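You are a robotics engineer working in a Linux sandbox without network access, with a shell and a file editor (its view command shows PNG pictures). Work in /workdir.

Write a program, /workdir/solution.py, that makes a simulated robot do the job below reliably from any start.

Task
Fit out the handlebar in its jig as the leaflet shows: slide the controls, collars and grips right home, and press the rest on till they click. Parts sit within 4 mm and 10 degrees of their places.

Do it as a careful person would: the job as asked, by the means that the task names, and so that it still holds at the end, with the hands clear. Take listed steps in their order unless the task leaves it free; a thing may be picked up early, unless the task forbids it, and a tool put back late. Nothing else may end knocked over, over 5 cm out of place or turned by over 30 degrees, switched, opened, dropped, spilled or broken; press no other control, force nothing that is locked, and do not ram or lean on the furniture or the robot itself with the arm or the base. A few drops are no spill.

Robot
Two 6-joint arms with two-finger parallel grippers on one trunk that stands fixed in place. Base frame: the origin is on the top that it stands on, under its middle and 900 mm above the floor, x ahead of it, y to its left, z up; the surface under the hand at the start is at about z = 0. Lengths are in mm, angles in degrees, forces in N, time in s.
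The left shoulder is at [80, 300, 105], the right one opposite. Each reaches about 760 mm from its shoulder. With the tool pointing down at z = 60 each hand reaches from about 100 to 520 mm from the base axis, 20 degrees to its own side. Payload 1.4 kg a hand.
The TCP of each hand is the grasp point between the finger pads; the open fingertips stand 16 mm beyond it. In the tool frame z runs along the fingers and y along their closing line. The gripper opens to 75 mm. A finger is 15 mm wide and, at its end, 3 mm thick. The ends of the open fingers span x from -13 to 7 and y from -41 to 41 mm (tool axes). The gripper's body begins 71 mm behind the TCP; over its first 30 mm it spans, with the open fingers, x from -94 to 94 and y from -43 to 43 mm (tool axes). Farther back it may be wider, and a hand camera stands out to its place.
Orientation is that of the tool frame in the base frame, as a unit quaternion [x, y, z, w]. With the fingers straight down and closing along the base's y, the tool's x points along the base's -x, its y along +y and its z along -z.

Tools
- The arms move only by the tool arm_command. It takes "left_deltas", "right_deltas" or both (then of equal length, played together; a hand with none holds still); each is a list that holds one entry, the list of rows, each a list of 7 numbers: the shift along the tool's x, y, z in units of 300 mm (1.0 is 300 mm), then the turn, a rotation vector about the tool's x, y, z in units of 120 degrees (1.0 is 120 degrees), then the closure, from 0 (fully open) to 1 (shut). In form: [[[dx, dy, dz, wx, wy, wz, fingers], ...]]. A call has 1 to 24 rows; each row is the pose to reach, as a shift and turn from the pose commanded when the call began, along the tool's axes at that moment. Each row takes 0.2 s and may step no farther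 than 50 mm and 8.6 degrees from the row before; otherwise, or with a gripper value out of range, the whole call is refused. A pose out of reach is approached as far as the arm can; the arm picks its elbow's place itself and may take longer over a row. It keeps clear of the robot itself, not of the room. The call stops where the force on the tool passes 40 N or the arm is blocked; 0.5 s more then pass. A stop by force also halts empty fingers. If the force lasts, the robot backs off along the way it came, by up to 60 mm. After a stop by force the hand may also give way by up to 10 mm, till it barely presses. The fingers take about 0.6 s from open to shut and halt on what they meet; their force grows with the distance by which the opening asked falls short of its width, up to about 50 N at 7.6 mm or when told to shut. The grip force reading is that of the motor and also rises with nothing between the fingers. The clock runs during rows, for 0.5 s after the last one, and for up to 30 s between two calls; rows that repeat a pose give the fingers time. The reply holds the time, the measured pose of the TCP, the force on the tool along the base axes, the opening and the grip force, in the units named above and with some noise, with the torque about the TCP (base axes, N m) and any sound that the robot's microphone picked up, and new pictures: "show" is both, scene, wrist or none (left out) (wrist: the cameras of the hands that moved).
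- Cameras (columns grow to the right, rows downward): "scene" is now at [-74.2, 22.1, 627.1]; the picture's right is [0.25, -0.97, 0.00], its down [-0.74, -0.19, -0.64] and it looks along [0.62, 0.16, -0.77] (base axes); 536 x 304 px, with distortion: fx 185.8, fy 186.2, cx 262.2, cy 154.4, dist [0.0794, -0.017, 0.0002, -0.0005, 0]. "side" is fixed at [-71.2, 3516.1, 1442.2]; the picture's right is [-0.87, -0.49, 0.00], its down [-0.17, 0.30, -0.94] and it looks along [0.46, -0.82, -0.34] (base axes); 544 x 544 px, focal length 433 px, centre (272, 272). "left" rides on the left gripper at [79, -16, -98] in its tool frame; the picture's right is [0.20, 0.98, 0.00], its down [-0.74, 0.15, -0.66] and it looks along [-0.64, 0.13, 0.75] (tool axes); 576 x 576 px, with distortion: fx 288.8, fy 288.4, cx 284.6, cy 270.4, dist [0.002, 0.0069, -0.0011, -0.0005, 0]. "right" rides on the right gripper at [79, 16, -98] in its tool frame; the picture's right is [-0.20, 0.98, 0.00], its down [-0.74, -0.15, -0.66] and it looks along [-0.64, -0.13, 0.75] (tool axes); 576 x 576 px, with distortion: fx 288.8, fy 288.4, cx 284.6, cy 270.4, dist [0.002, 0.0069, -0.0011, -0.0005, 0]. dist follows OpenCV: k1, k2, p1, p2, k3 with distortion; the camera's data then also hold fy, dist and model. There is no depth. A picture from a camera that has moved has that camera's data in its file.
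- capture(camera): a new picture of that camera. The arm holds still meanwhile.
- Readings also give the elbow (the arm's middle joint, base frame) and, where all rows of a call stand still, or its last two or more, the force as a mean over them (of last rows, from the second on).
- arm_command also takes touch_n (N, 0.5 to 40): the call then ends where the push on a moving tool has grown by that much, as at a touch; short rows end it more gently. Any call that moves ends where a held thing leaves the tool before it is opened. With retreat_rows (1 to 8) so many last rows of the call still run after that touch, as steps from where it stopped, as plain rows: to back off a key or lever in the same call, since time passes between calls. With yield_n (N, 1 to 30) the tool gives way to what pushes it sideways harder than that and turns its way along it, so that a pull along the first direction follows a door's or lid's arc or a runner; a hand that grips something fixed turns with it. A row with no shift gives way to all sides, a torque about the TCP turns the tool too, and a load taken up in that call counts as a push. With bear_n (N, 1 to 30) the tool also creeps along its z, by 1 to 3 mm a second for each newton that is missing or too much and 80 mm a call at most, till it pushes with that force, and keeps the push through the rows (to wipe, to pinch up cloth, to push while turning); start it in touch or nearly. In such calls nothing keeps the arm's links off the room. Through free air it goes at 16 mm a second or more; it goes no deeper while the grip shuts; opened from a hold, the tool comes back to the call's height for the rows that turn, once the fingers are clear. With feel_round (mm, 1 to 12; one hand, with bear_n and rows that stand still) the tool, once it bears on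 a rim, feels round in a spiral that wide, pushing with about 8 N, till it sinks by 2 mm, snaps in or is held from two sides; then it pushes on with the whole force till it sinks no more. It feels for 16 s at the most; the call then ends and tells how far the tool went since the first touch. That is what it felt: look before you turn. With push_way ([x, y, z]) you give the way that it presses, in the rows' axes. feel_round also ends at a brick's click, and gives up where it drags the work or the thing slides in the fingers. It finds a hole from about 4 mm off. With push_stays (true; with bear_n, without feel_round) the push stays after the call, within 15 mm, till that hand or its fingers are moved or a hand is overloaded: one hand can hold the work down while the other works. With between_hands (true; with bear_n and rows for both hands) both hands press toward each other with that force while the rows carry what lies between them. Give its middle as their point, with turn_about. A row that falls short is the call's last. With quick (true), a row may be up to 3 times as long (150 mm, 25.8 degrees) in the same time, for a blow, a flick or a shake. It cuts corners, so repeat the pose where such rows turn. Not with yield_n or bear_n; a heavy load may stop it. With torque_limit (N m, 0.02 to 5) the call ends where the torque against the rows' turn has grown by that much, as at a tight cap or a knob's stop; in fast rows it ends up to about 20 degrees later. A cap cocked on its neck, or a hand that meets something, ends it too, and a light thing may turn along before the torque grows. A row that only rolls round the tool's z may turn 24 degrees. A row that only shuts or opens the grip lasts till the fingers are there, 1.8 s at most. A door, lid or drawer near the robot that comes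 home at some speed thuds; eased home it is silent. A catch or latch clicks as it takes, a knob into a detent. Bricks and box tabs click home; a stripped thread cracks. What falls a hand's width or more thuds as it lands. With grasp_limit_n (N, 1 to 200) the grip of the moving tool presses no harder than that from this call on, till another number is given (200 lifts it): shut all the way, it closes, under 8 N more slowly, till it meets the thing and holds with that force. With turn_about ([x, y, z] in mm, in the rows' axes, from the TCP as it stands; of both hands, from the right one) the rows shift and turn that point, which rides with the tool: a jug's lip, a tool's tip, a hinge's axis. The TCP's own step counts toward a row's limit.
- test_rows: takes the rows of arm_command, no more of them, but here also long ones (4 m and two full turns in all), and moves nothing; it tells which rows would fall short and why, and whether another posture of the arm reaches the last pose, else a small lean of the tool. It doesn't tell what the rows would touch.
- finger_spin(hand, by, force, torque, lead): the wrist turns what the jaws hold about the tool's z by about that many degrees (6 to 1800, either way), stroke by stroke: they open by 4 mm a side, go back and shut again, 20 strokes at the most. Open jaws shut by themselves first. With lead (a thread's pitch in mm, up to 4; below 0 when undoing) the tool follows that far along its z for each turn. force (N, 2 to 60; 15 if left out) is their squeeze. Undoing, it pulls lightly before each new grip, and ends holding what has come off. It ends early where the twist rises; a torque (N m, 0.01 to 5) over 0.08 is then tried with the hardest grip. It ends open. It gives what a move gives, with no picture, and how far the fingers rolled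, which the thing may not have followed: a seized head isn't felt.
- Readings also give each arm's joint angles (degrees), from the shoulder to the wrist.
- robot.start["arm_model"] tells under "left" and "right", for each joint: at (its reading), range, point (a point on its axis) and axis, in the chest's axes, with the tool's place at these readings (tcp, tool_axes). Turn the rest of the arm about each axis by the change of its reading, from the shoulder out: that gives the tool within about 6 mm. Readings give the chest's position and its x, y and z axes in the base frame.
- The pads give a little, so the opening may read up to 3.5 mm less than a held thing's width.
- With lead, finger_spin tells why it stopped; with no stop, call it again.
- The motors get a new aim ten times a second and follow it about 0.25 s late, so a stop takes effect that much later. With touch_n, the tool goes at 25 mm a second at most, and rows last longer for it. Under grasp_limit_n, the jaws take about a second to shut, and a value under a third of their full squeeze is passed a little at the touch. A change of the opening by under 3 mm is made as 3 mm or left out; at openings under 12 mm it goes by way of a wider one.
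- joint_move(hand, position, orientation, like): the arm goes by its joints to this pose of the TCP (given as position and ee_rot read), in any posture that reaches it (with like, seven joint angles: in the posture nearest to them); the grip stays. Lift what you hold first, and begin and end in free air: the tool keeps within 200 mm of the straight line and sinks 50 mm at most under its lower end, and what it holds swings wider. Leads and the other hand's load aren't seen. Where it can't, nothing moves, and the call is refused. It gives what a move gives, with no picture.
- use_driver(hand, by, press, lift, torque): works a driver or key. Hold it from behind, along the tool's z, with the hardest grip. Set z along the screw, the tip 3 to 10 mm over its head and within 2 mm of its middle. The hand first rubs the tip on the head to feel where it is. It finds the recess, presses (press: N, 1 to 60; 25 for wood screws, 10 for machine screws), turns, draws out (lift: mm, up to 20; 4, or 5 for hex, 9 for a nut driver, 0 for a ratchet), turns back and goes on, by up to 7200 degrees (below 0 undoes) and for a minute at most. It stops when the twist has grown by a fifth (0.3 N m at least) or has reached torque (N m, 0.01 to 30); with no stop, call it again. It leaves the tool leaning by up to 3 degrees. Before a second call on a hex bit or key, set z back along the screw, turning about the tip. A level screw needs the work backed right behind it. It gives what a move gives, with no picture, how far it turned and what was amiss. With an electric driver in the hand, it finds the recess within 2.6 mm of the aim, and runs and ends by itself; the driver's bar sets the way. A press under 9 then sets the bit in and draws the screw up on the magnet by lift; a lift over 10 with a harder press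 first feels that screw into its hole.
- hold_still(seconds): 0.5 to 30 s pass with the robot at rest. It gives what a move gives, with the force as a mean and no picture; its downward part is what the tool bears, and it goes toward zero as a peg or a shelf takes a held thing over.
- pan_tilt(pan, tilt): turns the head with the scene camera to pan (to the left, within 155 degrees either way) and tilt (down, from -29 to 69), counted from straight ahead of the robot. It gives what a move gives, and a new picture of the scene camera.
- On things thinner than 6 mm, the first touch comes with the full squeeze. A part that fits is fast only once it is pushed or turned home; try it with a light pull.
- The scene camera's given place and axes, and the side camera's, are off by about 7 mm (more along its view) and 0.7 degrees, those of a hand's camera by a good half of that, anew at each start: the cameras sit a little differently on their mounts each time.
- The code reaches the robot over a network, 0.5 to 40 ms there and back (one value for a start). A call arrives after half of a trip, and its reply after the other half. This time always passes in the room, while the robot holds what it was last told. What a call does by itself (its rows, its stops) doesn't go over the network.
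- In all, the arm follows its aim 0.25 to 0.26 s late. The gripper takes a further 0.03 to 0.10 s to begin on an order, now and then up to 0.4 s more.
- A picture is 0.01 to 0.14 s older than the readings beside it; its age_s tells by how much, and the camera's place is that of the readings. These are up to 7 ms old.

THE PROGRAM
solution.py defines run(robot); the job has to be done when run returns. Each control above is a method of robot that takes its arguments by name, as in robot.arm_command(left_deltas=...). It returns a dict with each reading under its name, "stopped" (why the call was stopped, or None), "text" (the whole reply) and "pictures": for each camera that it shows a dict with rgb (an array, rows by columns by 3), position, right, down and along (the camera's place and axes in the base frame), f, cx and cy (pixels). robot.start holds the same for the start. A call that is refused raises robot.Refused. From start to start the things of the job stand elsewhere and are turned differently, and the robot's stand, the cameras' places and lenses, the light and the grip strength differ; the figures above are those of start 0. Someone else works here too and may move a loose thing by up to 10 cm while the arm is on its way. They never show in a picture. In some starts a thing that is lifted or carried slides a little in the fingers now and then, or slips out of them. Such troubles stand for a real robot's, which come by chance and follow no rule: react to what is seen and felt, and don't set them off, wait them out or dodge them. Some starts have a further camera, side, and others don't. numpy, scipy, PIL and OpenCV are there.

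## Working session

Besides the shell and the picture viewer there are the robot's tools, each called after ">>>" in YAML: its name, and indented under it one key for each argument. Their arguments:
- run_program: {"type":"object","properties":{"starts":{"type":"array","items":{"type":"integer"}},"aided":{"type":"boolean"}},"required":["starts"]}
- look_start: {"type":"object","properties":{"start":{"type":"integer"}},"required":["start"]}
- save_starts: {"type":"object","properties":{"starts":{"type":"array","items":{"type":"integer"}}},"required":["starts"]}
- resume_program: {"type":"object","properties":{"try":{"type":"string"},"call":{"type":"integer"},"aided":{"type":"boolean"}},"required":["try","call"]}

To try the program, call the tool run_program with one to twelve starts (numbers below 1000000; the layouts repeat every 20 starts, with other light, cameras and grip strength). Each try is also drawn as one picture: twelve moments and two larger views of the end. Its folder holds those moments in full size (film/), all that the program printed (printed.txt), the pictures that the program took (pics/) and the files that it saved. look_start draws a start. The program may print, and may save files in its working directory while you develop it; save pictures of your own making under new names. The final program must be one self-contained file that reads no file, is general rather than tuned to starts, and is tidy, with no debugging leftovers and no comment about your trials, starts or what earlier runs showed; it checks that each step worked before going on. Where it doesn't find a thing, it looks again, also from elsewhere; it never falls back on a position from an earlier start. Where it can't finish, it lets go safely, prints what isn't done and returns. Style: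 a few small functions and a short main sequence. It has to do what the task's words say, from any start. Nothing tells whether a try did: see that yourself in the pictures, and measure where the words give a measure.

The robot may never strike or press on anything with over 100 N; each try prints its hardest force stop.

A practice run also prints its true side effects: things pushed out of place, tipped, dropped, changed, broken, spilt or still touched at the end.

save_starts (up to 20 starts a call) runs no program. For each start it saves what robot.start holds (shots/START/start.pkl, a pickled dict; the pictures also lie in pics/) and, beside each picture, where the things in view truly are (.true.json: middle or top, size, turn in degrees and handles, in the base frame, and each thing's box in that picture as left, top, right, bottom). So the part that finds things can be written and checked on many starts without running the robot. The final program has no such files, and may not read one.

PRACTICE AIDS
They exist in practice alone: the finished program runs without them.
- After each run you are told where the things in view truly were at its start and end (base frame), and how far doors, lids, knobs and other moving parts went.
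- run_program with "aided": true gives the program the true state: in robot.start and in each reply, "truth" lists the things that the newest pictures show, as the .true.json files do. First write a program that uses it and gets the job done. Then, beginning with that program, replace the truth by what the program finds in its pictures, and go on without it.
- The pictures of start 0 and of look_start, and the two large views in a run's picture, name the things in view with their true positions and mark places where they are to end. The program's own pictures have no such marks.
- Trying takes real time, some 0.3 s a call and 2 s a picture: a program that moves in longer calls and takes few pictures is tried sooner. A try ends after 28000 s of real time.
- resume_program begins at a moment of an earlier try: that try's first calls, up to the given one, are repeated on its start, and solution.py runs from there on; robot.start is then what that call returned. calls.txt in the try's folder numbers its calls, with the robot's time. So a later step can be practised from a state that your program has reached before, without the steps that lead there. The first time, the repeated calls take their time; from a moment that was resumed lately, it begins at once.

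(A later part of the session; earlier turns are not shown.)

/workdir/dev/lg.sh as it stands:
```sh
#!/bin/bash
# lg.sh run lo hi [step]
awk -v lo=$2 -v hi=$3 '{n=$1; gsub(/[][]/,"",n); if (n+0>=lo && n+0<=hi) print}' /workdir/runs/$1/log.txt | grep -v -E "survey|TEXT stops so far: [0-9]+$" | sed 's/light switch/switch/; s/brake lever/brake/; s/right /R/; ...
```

```bash
cd /workdir; f(){ W=175 dev/lg.sh $1 $2 $3 | grep -v "TEXT joint F"; echo; }; f 037_start1008 24 46; f 037_start1010 24 100 | cut -c1-150
```

```text
[24] found switch [-1.4 1.3] 0
[24] found bell [0.7 0.3] 2
[24] found throttle [-1.3 0.2] 0
[24] found Rcollar [-0.4 -0.3] 0
[24] found Lcollar [-1.7 -0.1] 0
[24] found Rgrip [0.7 0.2] 0
[24] found Lgrip [3.2 1.5] 0
[24] found Rend cap [-1.7 0.1] -3
[24] found Lend cap [-1. 0.4] 1
[24] found display [-1.9 0.7] 0
[24] found cover [-0.4 0.2] 0
[24] found key [-0.7 0.2] 45
[24] found Rsignal [-0.9 0.1] -75
[24] found Lsignal [-1.3 0.1] -15
[24] found brake [-0. 0.2] 0
[24] found lamp [-2.7 0.5] 2
[24] >> pick
[24] PLAN switch Rt 47.6 lean 20 [90, 90] 39.8 merit 0.03 
[27] seen switch q j67 74 rel [134.7 96.6 -55.9 0.2 0. 0.7] tcp [-3.7 -5.1 38.7] f [-0.4 0.3 1.7] op 56.0 d [0.5 0.4 0.5] -90 t 0
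[30] seen switch q j61 j61 66 rel [135.3 96. -55.6 0.3 0.1 0.9] tcp [-4.1 -4.3 6.6] f [2.4 3. 0. ] op 56.0 d [-0.1 1. 0.1] -90 t 0
[32] seen switch q j61 j68 73 rel [135.6 94.8 -55.4 0.3 0.1 0.6] tcp [-4.2 -2.9 6.9] f [1.2 3.8 0.3] op 56.0 d [-0.4 2.2 -0.1] -90 t 0
[34] seen switch q 69 rel [134.9 94.7 -55.8 0.3 0.2 0.7] tcp [-3.7 -6.9 3.1] f [-0.6 -1.2 -2. ] op 56.0 d [0.3 2.3 0.3] -90 t 0
[34] SETBACK in reach_for the hand does not get to the switch
[34] SETBACK in pick the hand does not get to the switch
[34] PRINT Setback: the hand does not get to the switch.
[34] >> recover
[37] >> pick
[37] PLAN switch Rt 103.8 lean 30 [91, 90] 39.8 merit 0.01 
[39] seen switch q j60 j62 71 rel [134.7 95.7 -55.8 0.2 0.1 1. ] tcp [-4.2 -9.2 38.9] f [4.4 4.1 1.5] op 56.0 d [0.5 1.3 0.4] -90 t 0
[41] seen switch q 64 rel [134.1 94.9 -57.5 0.3 0.2 2.2] tcp [-3.8 -6. 9.6] f [0.9 0.8 2. ] op 56.0 d [1.2 2.1 2. ] -90 t 0
[43] seen switch q 65 rel [134.6 95.3 -57.3 0.5 -0.1 2.1] tcp [-3.4 -6.4 9.7] f [-0.3 1.1 0.8] op 56.0 d [0.6 1.7 1.9] -90 t 0
[46] held switch q j63 j65 69 72 rel [133.9 93.5 -26.6 0.3 0.7 2.1] tcp [-3.8 -6.4 9.6] f [-1.6 -1.9 -1.5] op 40.6 d [0.3 1.5 0. ] -89 t 1

[24] found switch [-2.1 1.7] -1
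[24] found bell [-1.3 0.9] 3
[24] found throttle [-1.1 0.3] 0
[24] found Rcollar [-1.3 -0.8] 0
[24] found Lcollar [-1.1 0.2] 0
[24] found Rgrip [-1.4 0.6] 1
[24] found Lgrip [-0.6 -0.5] 0
[24] found Rend cap [-1.3 -0.7] 4
[24] found Lend cap [-1.7 -0.2] -1
[24] found display [-2.1 0.5] 0
[24] found cover [-1. 0.5] 0
[24] found key [-2.2 0.2] 0
[24] found Rsignal [-1.9 -0.3] -30
[24] found Lsignal [-0.7 0.4] 30
[24] found brake [0.4 0.5] 0
[24] found lamp [-1.7 0. ] 1
[24] >> pick
[24] PLAN switch Rt 48.3 lean 20 [89, 90] 39.8 merit 0.00 
[27] seen switch q j60 j58 56 rel [135.3 98.4 -56.3 0.5 0.2 4. ] tcp [-4.9 -5.3 40.9] f [-3.8 -5.2 -1.7] op 56.1 d [-0. -1.2 0.8] -90 t 0
[29] seen switch q 51 rel [137.8 94.3 -54. 0.4 -0.1 0.9] tcp [-5.6 -1.5 5.6] f [1.7 3.6 -0.3] op 56.1 d [-2.6 2.7 -1.5] -90 t 0
[31] seen switch q 55 rel [137.9 95. -54.3 0.4 -0.6 0.2] tcp [-4.8 -4.8 4.8] f [3.8 4.6 0.3] op 56.1 d [-2.6 2. -1. ] -90 t 0
[33] seen switch q 57 rel [136. 95.7 -54.6 0.4 -0.2 0.6] tcp [-2.6 -4.9 4.3] f [2.1 2.3 -0.2] op 56.1 d [-0.7 1.3 -0.8] -90 t 0
[33] SETBACK in reach_for the hand does not get to the switch
[33] SETBACK in pick the hand does not get to the switch
[33] PRINT Setback: the hand does not get to the switch.
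[33] >> recover
[36] >> pick
[36] PLAN switch Rt 102.6 lean 25 [91, 90] 39.8 merit 0.02 
[38] seen switch q j58 j60 59 rel [136. 96.1 -56. 0.4 -0.1 -0.1] tcp [-4.8 -5.1 36.5] f [3.6 4.7 1.8] op 56.1 d [-0.7 0.9 0.6] -90 t 0
[41] seen switch q 52 rel [133.3 96.6 -56. 0.2 -0. 0.7] tcp [-3.3 -6.4 7.2] f [0.4 0.9 2.1] op 56.1 d [1.9 0.4 0.6] -90 t 0
[44] held switch q j58 j60 60 61 rel [135.4 94.7 -22.4 -0.9 1.9 0.3] tcp [-4.4 -6.5 6.8] f [-5.2 -4.6 -2.9] op 40.0 d [-0.2 1.3 -0.3] -90 t 2
[47] held switch q j60 j62 62 66 rel [0.9 -169.1 1.5 0.5 -0.5 0.4] tcp [-4.2 -6.3 6.7] f [1.4 -1.4 0.8] op 40.0 d [-0.6 1.1 0.1] -90 t 1
[47] >> thread
[49] held switch q j70 65 68 rel [-1.9 -159.5 -1.3 0.4 0.9 0.1] tcp [-4.3 -6. 6.6] f [-1.3 -1.1 -1. ] op 40.0 d [-0.9 1.5 -0.3] -91 t 1
[51] held switch q j67 67 65 rel [0.2 -160.4 0.5 -0.3 -0.3 -0.3] tcp [-4.2 -5.9 6.6] f [1.1 0.4 -0.1] op 40.0 d [0.1 2.4 -0.8] -91 t 1
[54] held switch q j70 62 62 rel [-0.3 -140. 1.3 1.6 0.2 0.3] tcp [-4.2 -5.8 6.5] f [-0.6 -0.6 -0.8] op 40.0 d [0.5 3. 0.2] -90 t 2
[54] >> slide
[56] held switch q j66 68 68 rel [-0.5 -85.8 1.4 1.5 -0.6 1.2] tcp [-4. -5.8 6.3] f [-0.8 -3.2 -1.9] op 40.0 d [0.8 2.8 0.3] -89 t 2
[58] held switch q j70 62 66 rel [-0.5 -30.4 1.4 2.1 -0.6 0.8] tcp [-4. -5.5 6.1] f [-1.5 -3.4 -3.1] op 40.0 d [0.8 3.4 -0.8] -90 t 3
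[60] held switch q j72 66 70 rel [-0.8 -2.5 0.9 -0.7 0.5 0.4] tcp [-4. -5.3 6.1] f [0. -6.1 1.5] op 40.0 d [0. 2.5 -1.4] -91 t 1
[62] held switch q j72 61 67 rel [-0.9 -2.4 0.9 -0.6 0.3 0.3] tcp [-4. -5.2 6. ] f [0.5 -7.7 0.1] op 40.0 d [0.1 2.4 -0.4] -91 t 0
[64] held switch q j72 64 64 rel [-0.9 -2. 0.9 -0.6 0.3 0.3] tcp [-4. -5.1 6. ] f [-0.1 -9.3 1.1] op 40.0 d [0.1 3. -0.4] -91 t 0
[65] TEXT arm_c stopped in row 18 (Rhand): the arm was blocked; the commanded pose is now the measured one F [0.6, -0.8, -0.4] [-0.2, -0.5, 0.1]
[66] SETBACK in slide the hand was stopped
[66] PRINT Setback: the hand was stopped.
[66] >> recover
[68] held switch q j71 63 68 rel [-0.8 -3.6 1.8 -0.8 0.3 0.2] tcp [-4.1 -5. 6. ] f [0.1 0.6 0.2] op 40.0 d [0. 3.6 -1.3] -91 t 0
[68] >> slide
[70] held switch q j70 67 67 rel [-0.9 -2.7 1.2 -0.3 0.1 0. ] tcp [-4. -4.9 5.9] f [0.4 -3.8 0.6] op 40.0 d [0.1 3.7 -0.6] -91 t 1
[72] held switch q j70 65 65 rel [-0.9 -2.3 1. -0.2 0.1 0.1] tcp [-4. -4.9 5.9] f [-0.8 -7.2 0.7] op 40.0 d [0.1 3.3 -0.4] -91 t 1
[74] held switch q j71 66 63 rel [-0.9 -2.3 1.1 -0.2 0. 0.2] tcp [-4. -4.8 5.9] f [-0.4 -10. -0.7] op 40.0 d [0.1 3.3 -0.5] -91 t 1
[76] TEXT arm_c stopped in row 2 (Rhand): the arm was blocked; the commanded pose is now the measured one F [0.4, -0.8, 0.5] [-0.3, -0.9, 0.1]
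[77] SETBACK in slide the hand was stopped
[77] PRINT Setback: the hand was stopped.
[77] >> recover
[79] held switch q j69 71 68 rel [-0.9 -4. 1.8 -0.6 0.2 0. ] tcp [-4. -4.7 5.9] f [0.2 -1.1 -1.4] op 40.0 d [0.1 4. -1.2] -91 t 0
[79] >> slide
[81] held switch q j69 66 68 rel [-0.9 -2.9 1.2 -0.4 -0.1 -0.2] tcp [-4. -4.7 5.8] f [-0.7 -5.5 0.7] op 40.0 d [0.1 3.9 -0.6] -91 t 1
[83] held switch q j72 65 66 rel [-0.8 -2.8 1.2 -0.2 -0.1 -0.2] tcp [-4. -4.6 5.8] f [0.1 -8. 0.5] op 40.0 d [-0. 3.8 -0.6] -91 t 1
[85] held switch q j71 64 65 rel [-0.6 -2.5 1.1 -0.3 -0.2 -0.2] tcp [-4. -4.5 5.8] f [0. -10.2 -0.6] op 40.0 d [0.8 3.5 -0.5] -91 t 1
[86] TEXT arm_c stopped in row 19 (Rhand): the arm was blocked; the commanded pose is now the measured one F [-0.1, 0.2, -0.2] [-0.1, -0.7, -0.3]
[87] SETBACK in slide the hand was stopped
[87] PRINT Setback: the hand was stopped.
[87] >> recover
[89] held switch q j68 68 68 rel [-0.7 -4.5 2. -0.8 -0.4 0. ] tcp [-4. -4.4 5.8] f [0.9 0.8 -0.9] op 40.0 d [-0.1 5.5 -1.3] -91 t 1
[89] >> slide
[91] held switch q j69 64 66 rel [-0.6 -3.5 1.3 -0.7 -0.2 -0.4] tcp [-4. -4.3 5.7] f [-0.5 -4.1 1.9] op 40.0 d [0.8 4.5 -0.7] -91 t 0
[93] held switch q j72 67 64 rel [-0.5 -3.3 1.2 -0.6 -0.2 -0.4] tcp [-4. -4.3 5.7] f [-0.9 -7.1 1.4] op 40.0 d [0.7 4.3 -0.6] -91 t 0
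[95] held switch q j73 66 65 rel [-0.4 -3.1 1.2 -0.5 -0.6 -0.5] tcp [-3.9 -4.2 5.7] f [0.3 -9.4 1.6] op 40.0 d [0.7 4.1 -0.5] -90 t 0
[97] held switch q j71 69 69 rel [-0.3 -2.8 1.2 -0.7 -0.4 -0.3] tcp [-3.9 -4.2 5.7] f [-1.5 -12.9 -1.1] op 40.0 d [0.6 4.8 -0.6] -90 t 0
[97] >> let_go
```

```bash
cd /workdir; f(){ W=165 dev/lg.sh $1 $2 $3 | grep -v "TEXT joint F" | grep -v "found\|SETBACK"; echo; }; f 037_start1002 288 300; f 037_start1002 470 580; f 037_start1005 428 441; grep -B8 "SKIP key" runs/037_start14*/log.txt | grep seen | cut -c1-200
```

```text
[291] seen Lgrip q j61 j60 96 rel [-0.1 0.4 -0.7 0.1 0.2 0. ] tcp [0.4 6.7 48.1] f [-2.3 -0.5 -1.9] op 42.3 d [0.1 -0.4 -0.3] 0 t 90
[291] >> pick
[291] PLAN Rend cap right t 618.6 lean 18 [90, 90] 31.4 merit 1.50 
[293] seen Rend cap q j50 j49 57 rel [-9.8 -111.9 -66. 0. -0. 0.4] tcp [3. 13.5 44.8] f [0.5 -0.1 1.1] op 47.2 d [-0.2 -0.1 0. ] 2 t 90
[295] seen Rend cap q j53 j54 66 rel [-10.5 -111.9 -66. 0.1 -0. -0. ] tcp [-0.2 10.2 41.7] f [-0.3 0.5 -0.5] op 47.2 d [0.5 -0.1 0. ] 2 t 90
[298] seen Rend cap q 65 rel [-11.1 -112.1 -66. 0.2 0. 0.4] tcp [-0.4 8.5 10.1] f [0.2 -1.2 1.9] op 47.2 d [1.1 0.1 -0. ] 2 t 90
[299] PRINT Setback: the fingers missed the Rend cap.
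[299] >> recover

[472] held key q 67 77 rel [153.2 -244.9 -60.8 0.2 -0.2 0. ] tcp [-6.7 -1.6 22.8] f [0.3 -0.2 -1.6] op 12.2 d [-3.2 -0.1 -1.2] -90 t 1
[474] held key q j61 j62 71 78 rel [-1.4 -1.5 34.9 1.1 -0.5 0.3] tcp [-6.7 -1.6 22.9] f [1.3 1.1 0.9] op 12.2 d [-2.5 -0.3 1.1] -90 t 2
[474] >> insert
[476] held key q j58 j58 66 62 rel [-8.7 -0.5 15.6 -2.4 9.2 0.7] tcp [-6.6 -1.2 23.1] f [-1.7 -4.5 -2. ] op 12.2 d [-2.4 0.2 1.6] -89 t 8
[478] held key q j62 j62 66 64 rel [-6.4 -1.6 15.1 -2.5 9.3 0.2] tcp [-6.6 -1.3 23.1] f [0.2 1.3 0.5] op 12.2 d [-1.7 0.3 1.1] -90 t 9
[480] held key q j62 j62 70 68 rel [-4.5 -2.6 13.3 -2.8 9.4 -0. ] tcp [-6.6 -1.2 23.1] f [-1.4 -0.8 -1.5] op 12.2 d [-1.6 0.3 1. ] -90 t 9
[482] held key q j60 j59 58 57 rel [-4.1 -1.7 14.4 -2.5 9.3 0. ] tcp [-6.5 -1.1 23.1] f [0.4 1.2 -0.3] op 12.2 d [-1.9 0.4 1.8] -90 t 9
[487] held key q j58 j58 79 87 rel [3.7 -1.1 4.5 0.7 -0.9 -0.3] tcp [-6.6 -1.5 23. ] f [-0.6 -0.1 1.6] op 12.2 d [-1.6 0.2 0.5] -90 t 2
[487] TRY key | 0 0 1 0.0 1.5 1.4 4.6 | [0. 0.] d [-1.6 0.2 0.5] -90 t 2 z 16.5
[487] >> insert
[489] held key q j57 j57 78 76 rel [4.1 -0.1 12.2 2. -8.9 -0.2] tcp [-6.5 -1.4 23. ] f [1.2 4.3 1.3] op 12.2 d [-2.1 0.4 1. ] -90 t 10
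[491] held key q j58 j57 37 52 rel [3.6 1.9 15.3 2.5 -9.1 -0.1] tcp [-6.5 -1.4 23. ] f [-0.1 0.4 0.1] op 12.2 d [-2.6 0.4 0.9] -90 t 10
[493] held key q j57 j59 50 66 rel [4.1 0.8 13.6 2.1 -9.1 -0.1] tcp [-6.9 -1.5 22.2] f [-0.2 -1. -1.2] op 12.2 d [-2.1 0.5 -0.4] -90 t 10
[498] held key q j58 j59 55 43 rel [1.9 1.4 2. -0. -0.4 -0.3] tcp [-7. -1.5 22.1] f [-0.4 -0.5 2.6] op 12.2 d [-1.8 0.6 -0. ] -90 t 1
[498] TRY key | 0 1 2 0.0 1.3 -1.2 1.6 | [0. 0.] d [-1.8 0.6 -0. ] -90 t 1 z 14.0
[498] >> press
[505] TEXT arm_c stopped in row 3 (Rhand): the arm was blocked (hand on something outside); the commanded pose is now the measured one F [-1.0, 0.2, 1.1] [0.4, -0.4,
[508] PRINT Setback: the key does not click.
[508] >> recover
[510] held key q j59 j59 71 40 rel [2.1 0.3 2.2 -0.2 -0.3 -0.2] tcp [-7.1 -1.2 21.9] f [0.2 -0.5 0.1] op 12.2 d [-2.1 0.7 -0.2] -90 t 1
[513] held key q j62 j63 68 78 rel [-2.9 0.8 27.2 0.1 -0.1 0.6] tcp [-6.5 -1.4 23.1] f [-0.1 0.7 1.7] op 12.2 d [-2. 0.2 0.8] -90 t 1
[513] >> insert
[515] held key q j60 j60 59 59 rel [-3.8 -1.9 14.2 -2.6 9.1 -0.1] tcp [-6.5 -1.2 23. ] f [-1.6 -4.4 -2.9] op 12.2 d [-1.2 0.6 1. ] -90 t 9
[517] held key q j59 j60 59 62 rel [-5. -2. 14.5 -2.6 9.2 0.1] tcp [-6.5 -1.2 23. ] f [0.1 0.2 -0.3] op 12.2 d [-1.1 0.6 1.8] -90 t 9
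[522] held key q j62 j61 72 79 rel [2.6 9.5 4.9 1.5 -0.6 -0.2] tcp [-6.5 -1.4 22.9] f [0.9 2. 3.2] op 12.2 d [-1.5 0.6 1.1] -91 t 2
[522] TRY key | 0 0 3 0.0 1.1 -9.3 4.8 | [0. 0.] d [-1.5 0.6 1.1] -91 t 2 z 16.9
[522] >> insert
[524] held key q j60 j60 53 62 rel [-6.8 1.2 17.8 -1.7 9.1 0.3] tcp [-6.5 -1.3 22.9] f [-1.4 -3.4 -1.3] op 12.2 d [-1.2 0.6 1.5] -90 t 8
[526] held key q j59 j60 62 65 rel [-6. -1.7 12.7 -2.8 9.3 0.1] tcp [-6.4 -1.3 23. ] f [-0.5 -2. -1.8] op 12.2 d [-1.1 0.4 1.6] -90 t 9
[528] held key q j62 j61 46 50 rel [-3.6 -0.7 16.1 -2.3 9.2 0.1] tcp [-6.4 -1.4 23. ] f [0.3 1.7 1.1] op 12.2 d [-1.4 0.5 1.1] -90 t 9
[530] held key q j60 j60 59 62 rel [-4.4 -1.7 13.3 -2.6 9.4 -0.1] tcp [-6.4 -1.2 23. ] f [-1.3 0.9 -0.7] op 12.2 d [-1.7 0.4 1. ] -90 t 9
[535] held key q j60 j62 47 41 rel [2.1 -0.9 1.8 0.6 -0.2 -0.6] tcp [-6.8 -1.2 22.3] f [-0.9 0.5 0.8] op 12.2 d [-2.1 -0. 0.2] -91 t 1
[535] TRY key | 0 1 4 0.0 1.5 1.0 1.5 | [0. 0.] d [-2.1 -0. 0.2] -91 t 1 z 13.8
[535] >> press
[542] TEXT arm_c stopped in row 3 (Rhand): the arm was blocked (hand on something outside); the commanded pose is now the measured one F [-0.6, 0.4, 0.2] [-0.3, 0.1,
[546] held key q j61 j62 62 40 rel [2.4 -0.6 2.5 0.5 -0.3 -0.2] tcp [-7.2 -1.2 21.6] f [0.1 1.6 -0.3] op 12.2 d [-2.4 0.7 -0.5] -91 t 1
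[546] TRY key | 0 1 4 0.0 1.4 0.8 2.2 | [0. 0.] d [-2.4 0.7 -0.5] -91 t 1 z 14.5
[546] >> let_go
[551] seen key q j63 j63 90 rel [-0.1 -0.2 2.4 0.3 -2.2 -0. ] tcp [-7.1 -3.8 62.5] f [0.1 -4.7 -2.1] op 23.4 d [0.4 0.2 -0.4] -90 t 0
[551] PRINT Setback: the key is not home.
[551] >> recover
[555] >> back_up
[555] PLAN key Lt 1194.1 lean 12 [-30, -30] 0 merit 0.84 
[557] seen key q j74 93 rel [-0.1 -0.2 1.8 0.1 -0.3 -0. ] tcp [2.2 1. 68.5] f [-1.6 2. -3.2] op 0.0 d [0.1 0.2 0.2] -90 t 0
[559] seen key q j69 96 rel [-0.1 -0.1 2. -0. -0.2 -0. ] tcp [3.2 -0.4 35.7] f [0.7 -0.6 -0.4] op 0.0 d [0.2 0.1 0. ] -90 t 0
[560] >> press
[562] TEXT arm_c heard: snap F [0.8, -1.6, 14.9] [-0.7, 0.9, -0.9]
[564] >> let_go
[569] seen key q j74 100 rel [-0.1 -0. 0.7 -0.6 -0.2 -0. ] tcp [-0.2 1.8 71.7] f [-1.1 2.8 -1.9] op 0.0 d [0.2 -0.1 0.3] -91 t 0
[569] >> pick
[569] PLAN lamp Lt 1218.0 lean 20 [-90, -90] 32 merit 0.50 
[571] seen lamp q j57 j62 74 rel [59.1 198.9 -76.9 -0.2 0.1 0.4] tcp [2.2 4.6 43.2] f [0.5 0.5 1.1] op 43.8 d [2.9 -1.9 0. ] -90 t 0
[574] seen lamp q 85 rel [59.8 197.7 -76.6 0. 0.1 0.2] tcp [-0.3 4.6 8.1] f [-0.4 0.2 1.4] op 43.8 d [2.2 -0.7 -0.3] -90 t 0
[576] seen lamp q 86 rel [59.6 197.8 -76.4 0.1 0.2 0.1] tcp [-1. 4.8 8.3] f [-0.1 0.5 -1.4] op 43.8 d [2.4 -0.8 -0.5] -90 t 0
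[578] seen lamp q 83 rel [60.3 197.8 -76.2 0. 0.1 0.3] tcp [-2.4 5.6 8.3] f [0.1 0.2 -0.3] op 43.8 d [1.7 -0.9 -0.7] -90 t 0

[429] >> let_go
[434] seen cover q j68 89 rel [0.5 0.1 0.1 -0.2 -0.2 -0.1] tcp [-8.6 -0.1 62.7] f [-1.1 -5.8 -2.8] op 64.3 d [-0.4 -0.1 0.6] -90 t 0
[434] >> pick
[434] PLAN key Rt 908.1 lean 25 [45, 15] 13.6 merit 0.57 
[436] seen key q 100 rel [150.7 -244.9 -92.6 0. -0.1 0. ] tcp [-8.7 2. 55.5] f [-0.7 0.7 1.8] op 25.2 d [-0.7 0.9 -0.4] -90 t 0
[439] UNSEEN key q 28 rel [150.7 -244.9 -92.6 0. -0.1 0. ] tcp [-6.6 -1.7 24.3] f [-0.6 0.5 -0.7] op 25.2 d [-7.7 -81.1 -0.4] -90 t 0
[440] PRINT Setback: the fingers missed the key.
[440] >> recover

runs/037_start145/log.txt-[66] seen key q 62 rel [ 149.  -243.4  -92.5    0.1    0.     0. ] tcp [-1.5 -1.3 58.4] f [-3.2 -0.3 -1.2] op 25.7 true-est [ 1.  -0.6 -0.5] yaw -90.0 tilt 0
runs/037_start145/log.txt-[68] seen key q 63 rel [ 147.  -243.5  -92.8    0.1    0.     0. ] tcp [ 0.2 -3.6 24.9] f [ 0.  -0.2 -0.3] op 25.7 true-est [ 3.  -0.5 -0.2] yaw -90.0 tilt 0
runs/037_start145/log.txt-[70] seen key q 75 rel [ 147.3 -243.   -92.6    0.1    0.1    0. ] tcp [-1.1 -3.  24.8] f [-0.2 -0.3 -0.3] op 25.7 true-est [ 2.7 -1.  -0.4] yaw -90.0 tilt 0
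runs/037_start145/log.txt-[72] seen key q 65 rel [ 147.7 -243.1  -92.7    0.1    0.1    0. ] tcp [ 0.3 -2.1 26.9] f [ 1.3 -0.2  0.2] op 25.7 true-est [ 2.3 -0.9 -0.3] yaw -90.0 tilt 0
```

```bash
cd /workdir; f(){ W=165 dev/lg.sh $1 $2 $3 | grep -v "TEXT joint F" | grep -v "found\|SETBACK"; echo; }; f 037_start1010 578 604; f 037_start1011 140 166; grep -B7 "SKIP left signal" runs/037_start14*/log.txt | cut -c1-200; git diff --stat 2>/dev/null; diff dev/src_v10/b_things.py src/b_things.py | grep "^[<>]" | cut -c1-150
```

```text
[578] seen Rsignal q j66 84 rel [0.2 -0.1 0.7 0.5 -0.3 0. ] tcp [-2.3 -12.7 56. ] f [0.4 0.4 -1.5] op 29.4 d [0. 1.2 0.3] -89 t 0
[579] >> pick
[579] PLAN Lsignal left t 1271.0 lean 25 [-75, -105] 19.2 merit 1.13 
[582] seen Lsignal q 63 rel [16.3 -256. -76.4 -0.1 -0. 0. ] tcp [4.3 6.3 46.9] f [1.3 -1.3 1.6] op 31.0 d [2.9 3. -0.7] -90 t 0
[584] seen Lsignal q 63 rel [16.1 -255.7 -76.6 -0. 0. 0. ] tcp [1.7 4.6 56.6] f [-2.3 3.3 -2. ] op 31.0 d [3.1 2.7 -0.5] -90 t 0
[586] seen Lsignal q 53 rel [15.8 -255.6 -76.3 -0.1 -0. -0. ] tcp [1. 5.7 22.7] f [0.9 -1. 0.4] op 31.0 d [3.4 2.5 -0.8] -90 t 0
[588] seen Lsignal q 75 rel [16.8 -256.1 -76.9 0. 0. 0. ] tcp [0.1 7.3 21.4] f [0.9 -1. -0.5] op 31.0 d [2.4 3.1 -0.2] -90 t 0
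[590] seen Lsignal q 62 rel [16.6 -256.8 -76.6 -0.1 0. -0. ] tcp [2.6 4.8 29.3] f [1.5 -3.3 0.4] op 31.0 d [2.6 3.8 -0.4] -90 t 0
[590] PRINT Setback: the hand does not get to the Lsignal.
[590] >> recover
[593] >> pick
[593] PLAN Lsignal left t 1309.2 lean 25 [-90, -90] 19.2 merit 1.12 
[595] seen Lsignal q 64 rel [16.1 -256.8 -76.6 -0.1 -0. -0. ] tcp [2.8 10. 51.2] f [3.7 -4.3 0.8] op 31.0 d [3.1 3.7 -0.5] -90 t 0
[597] seen Lsignal q 73 rel [16.3 -256. -76.7 -0.1 -0. -0. ] tcp [2.7 8.6 50. ] f [0.8 -1. 0.5] op 31.0 d [2.9 2.9 -0.3] -90 t 0
[599] seen Lsignal q 71 rel [16.8 -257. -76.6 -0.1 0. -0. ] tcp [0.4 9.5 51.5] f [0. -0.9 -1. ] op 31.0 d [2.4 4. -0.5] -90 t 0
[603] seen Lsignal q 73 rel [16. -256.4 -77.3 -0. -0. 0. ] tcp [-0.4 7. 23.1] f [1.1 -0.6 -0.5] op 31.0 d [3.2 3.4 0.2] -90 t 0

[145] >> pick
[145] PLAN brake Lt 323.4 lean 34 [-90, -90] 58.8 merit 0.01 
[147] seen brake q j50 j52 68 rel [41.4 139.6 -55.3 -0.5 2. -1.3] tcp [12.5 8. 37.4] f [0.2 -0.3 0.3] op 75.0 d [0.2 0.4 -0.7] -90 t 1
[149] seen brake q j59 j58 71 rel [41.7 139.7 -55.6 -0.5 1.9 -1.1] tcp [16.7 9.5 10.1] f [0.3 4.3 5.1] op 75.0 d [0. 0.2 -0.4] -90 t 1
[151] seen brake q j60 j60 68 rel [42.8 138.4 -55.1 0.5 5.3 -0.9] tcp [14.9 10.9 10. ] f [2. 6.4 7.6] op 75.0 d [-1. 0.4 0.4] -89 t 5
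[153] seen brake q j59 j55 67 rel [43.4 137.5 -55.2 0.7 5.4 -1.2] tcp [10.9 14.3 6.1] f [-0.6 6.3 3.8] op 75.0 d [-1.7 1.5 0.5] -89 t 5
[153] PRINT Setback: the hand does not get to the brake.
[153] >> recover
[156] >> pick
[156] PLAN brake Lt 351.5 lean 36 [-91, -90] 58.8 merit 0.01 
[158] seen brake q j55 j59 70 rel [43.3 140.2 -54.6 0.9 4.8 -0.6] tcp [10.2 6. 33.9] f [3.1 0.7 1.1] op 75.0 d [-1.5 -1.5 -0.2] -89 t 5
[161] seen brake q j55 j56 65 rel [43.1 138.2 -54.8 1. 5.8 -1.3] tcp [12.6 12.2 6. ] f [0.2 1.5 1.2] op 75.0 d [-1.4 0.8 0.1] -89 t 5
[163] seen brake q j58 j57 63 rel [42.8 137.1 -54.9 1. 6. -1.3] tcp [12.7 12.6 5.7] f [-3.3 1.8 0.5] op 75.0 d [-1.2 1.9 0.3] -89 t 5
[165] seen brake q j55 j60 67 rel [42.9 137.6 -55. 0.9 5.8 -1.3] tcp [13.1 12. 5.4] f [0.8 1.8 1.2] op 75.0 d [-1.2 1.5 0.3] -89 t 5

runs/037_start145/log.txt-[205] seen left signal q 79 rel [  67.4 -261.2  -76.5   -0.1   -0.    -0. ] tcp [-1.7  9.6 49.5] f [ 0.5 -1.1  0. ] op 31.0 true-est [ 3.9  7.2 -0.6] yaw -90.0 tilt 0
runs/037_start145/log.txt-[208] seen left signal q 68 rel [  67.2 -261.5  -75.6   -0.1   -0.    -0. ] tcp [-3.3  8.  21.9] f [ 0.7  0.8 -0.6] op 31.0 true-est [ 4.   7.5 -1.5] yaw -90.0 tilt 0
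runs/037_start145/log.txt-[210] seen left signal q 76 rel [  67.  -261.3  -75.9   -0.1   -0.    -0. ] tcp [-2.3  6.7 23.4] f [-0.2  0.3 -0.8] op 31.0 true-est [ 4.2  7.3 -1.2] yaw -90.0 tilt 0
runs/037_start145/log.txt-[213] held left signal q 78 77 rel [  70.2 -262.4  -39.5   -0.6   -0.5    0. ] tcp [-2.1  6.8 23.3] f [-4.   5.6 -1.5] op 18.2 true-est [ 3.1  6.3 -0.6] yaw -90.0 tilt 1
runs/037_start145/log.txt-[215] TEXT arm_c heard: thud F [2.5, -4.2, 1.4] [0.2, -0.7, 0.0]
runs/037_start145/log.txt-[216] TEXT joint  F [0.1, -0.3, -0.1] [0.5, 0.9, 0.1]
runs/037_start145/log.txt-[218] TEXT joint  F [-1.5, 2.0, -1.3] [0.8, -0.2, 0.4]
runs/037_start145/log.txt:[218] SKIP left signal the hand met something on its way
<         self.slack, self.grey = 16 if self.on_bar else 12, np.ptp(colours[0]) < 0.1
>         self.slack, self.grey = 16 if self.on_bar else 20 if shape is COVER else 12, np.ptp(colours[0]) < 0.1
<              holds((13.1, -1, -4), 58.2, [-90], [36, 34])),
>              holds((13.3, -0.6, -7.5), 58.8, [-90], [36, 34])),
<               holds((0, 4.3, -3), 31.4, [-90], [18, 13]) + holds((0, 4.3, -1.5), 31.4, [-90], [16])),
>               holds((0, 4.3, -3.5), 31.4, [-90], [18, 13]) + holds((0, 4.3, -1.5), 31.4, [-90], [16])),
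<                holds((0, 0, 10), 19.2, round_about, leans[:5])) for side, y in (("right", -42), ("left", 42))]]
>                holds((0, 0, 9.3), 19.2, round_about, leans[:5])) for side, y in (("right", -42), ("left", 42))]]
```

```bash
cd /workdir; export OMP_NUM_THREADS=1 OPENBLAS_NUM_THREADS=1; cat dev/rp.py | head -40; ls runs/037_start147/pics | head -8; sed -n 1,30p dev/t84.py
```

```text
# helpers for recorded runs: Run(name).shot(call) / .picture(call) / .fits ; CLI: rp.py out scale cols [-f] run:call[:x0,y0,x1,y1] ...
import pickle,sys,os,glob
exec(open('/workdir/dev/core.py').read()); np.set_printoptions(precision=1,suppress=True,linewidth=220)
def v6(T):
    v = between(np.eye(4), T); return np.r_[v[:3], np.degrees(v[3:])]
def shapes(g): return [((FINGERS[n] if n in FINGERS else globals()[n]),T) for n,T in g if n is not None]
class Run:
    def __init__(s,name):
        s.dir=f'/workdir/runs/{name}'; d=pickle.load(open(s.dir+'/rec.pkl','rb')); s.rec,s.fits=d['rec'],d['fits']
        files=sorted((f for f in glob.glob(s.dir+'/pics/*.png') if not os.path.basename(f).startswith('000')),key=lambda f:(int(os.path.basename(f).split('_')[0]),f))
        calls=[(i+1,c) for i,(n,k,r) in enumerate(s.rec) for c in sorted(r.get('pictures') or {})]
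        s.files=dict(zip(calls,files)); s.side={i:c for i,c in calls}
        if len(calls)!=len(files): print('pics',len(files),'calls',len(calls))
    def shot(s,call,side=None):
        side=side or s.side[call]; return dict(s.rec[call-1][2]['pictures'][side],rgb=cv2.imread(s.files[call,side])[...,::-1].copy())
    def picture(s,call,side=None): return Picture(s.shot(call,side))
def overlay(P,items,sc,box=None):
    x0,y0,x1,y1=box or (0,0,*P.size); im=cv2.resize(P.rgb[y0:y1,x0:x1,::-1],None,fx=sc,fy=sc,interpolation=cv2.INTER_CUBIC)
    for group,T,others,col in items:
        pts,_=P.visible(group,T,others)
        for u,v in (P.project(carry(T,pts))-(x0,y0)+0.5)*sc: cv2.circle(im,(int(u),int(v)),0 if sc<1.5 else 1,col,-1)
    return im[::-1,::-1].copy()
def sheet(out,ims,cols):
    H=max(i.shape[0] for i in ims); W=max(i.shape[1] for i in ims); ims=[cv2.copyMakeBorder(i,0,H-i.shape[0],0,W-i.shape[1],0) for i in ims]
    while len(ims)%cols: ims.append(np.zeros_like(ims[0]))
    cv2.imwrite(out,np.vstack([np.hstack(ims[r:r+cols]) for r in range(0,len(ims),cols)]))
if __name__=='__main__':
    a=sys.argv[1:]; fit='-f' in a; a=[x for x in a if x!='-f']; runs={}; ims=[]; box=None
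    for spec in a[3:]:
        p=spec.split(':')
        if p[0]: name=p[0]
        R=runs.get(name) or runs.setdefault(name,Run(name)); call=int(p[1])
        if len(p)>2: box=tuple(map(int,p[2].split(',')))
        items=[(shapes(f['group']),f['out'][0],shapes(f['others']),(0,255,255) if f['group'][0][0]=='JIG' else (255,0,255)) for f in R.fits if f['call']==call and fit]
        im=overlay(R.picture(call),items,float(a[1]),box); cv2.putText(im,f'{name[-2:]}:{call}',(3,14),0,0.5,(0,255,255),1); ims.append(im)
    sheet(a[0],ims,int(a[2]))
000_left.json
000_left.png
000_right.json
000_right.png
000_scene.json
000_scene.png
000_side.json
000_side.png
# offline replay of a recorded survey; prints candidates:  t84.py run seed names...
import sys,time,pickle,glob,json; args=sys.argv[1:]; sys.argv=['x']; exec(open('/workdir/dev/rp.py').read().split("if __name__")[0]); np.set_printoptions(precision=1)
exec('KNOWN'+open('/workdir/dev/hooks.py').read().split('\nKNOWN')[1].split('\nmain')[0])
def start_of(name):
    n=int(name.split('start')[1]); st=dict(pickle.load(open(f'/workdir/shots/{n%20}/start.pkl','rb'))); d=f'/workdir/runs/{name}/pics/000_'
    st['pictures']={}
    for s in ('left','right'):
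        j=json.load(open(d+s+'.json')); j['rgb']=cv2.imread(d+s+'.png')[...,::-1].copy(); st['pictures'][s]=j
    return st
def replay(name,seed):
    global play,RANDOM
    RANDOM=np.random.default_rng(seed); R=Run(name)
    class robot: start=start_of(name)
    for s in ('left','right'):
        c=min(c for c in R.side if R.side[c]==s); p=R.shot(c); r=R.rec[c-1][2]
        read=pose(r[s+'_position'],Rotation.from_quat(r[s+'_ee_rot']).as_matrix()); cam=pose(p['position'],np.c_[p['right'],p['down'],p['along']])
        p0=robot.start['pictures'][s]; T=pose(p0['position'],np.c_[p0['right'],p0['down'],p0['along']])@inv(cam)@read
        robot.start[s+'_position']=T[:3,3]; robot.start[s+'_ee_rot']=Rotation.from_matrix(T[:3,:3]).as_quat()
    arms={s:Arm(robot,s,[]) for s in ('right','left')}; views=[]; qs=[]
    for c in sorted(R.side)[:10]:
        side=R.side[c]; arm=arms[side]
        def play(*a,**k):
            arm.note(R.rec[c-1][2]); return dict(pictures={side:R.shot(c)})
        v=View(arm)
        if not arm.located: find_jig(arm,v)
        if arm.located: see_jig(arm,v,[]); views.append(v); qs.append(QS[-1])
    return views,qs,arms
QS=[]; _learn=Arm.learn
def learn(*a): q=_learn(*a); QS.append(int(100*q)); return q
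Arm.learn=learn
```

```bash
cd /workdir; export OMP_NUM_THREADS=1 OPENBLAS_NUM_THREADS=1; python dev/rp.py /tmp/a.png 1 3 037_start147:46 :50 :126 037_start144:43 :225 :293
```

```text
(no output)
```

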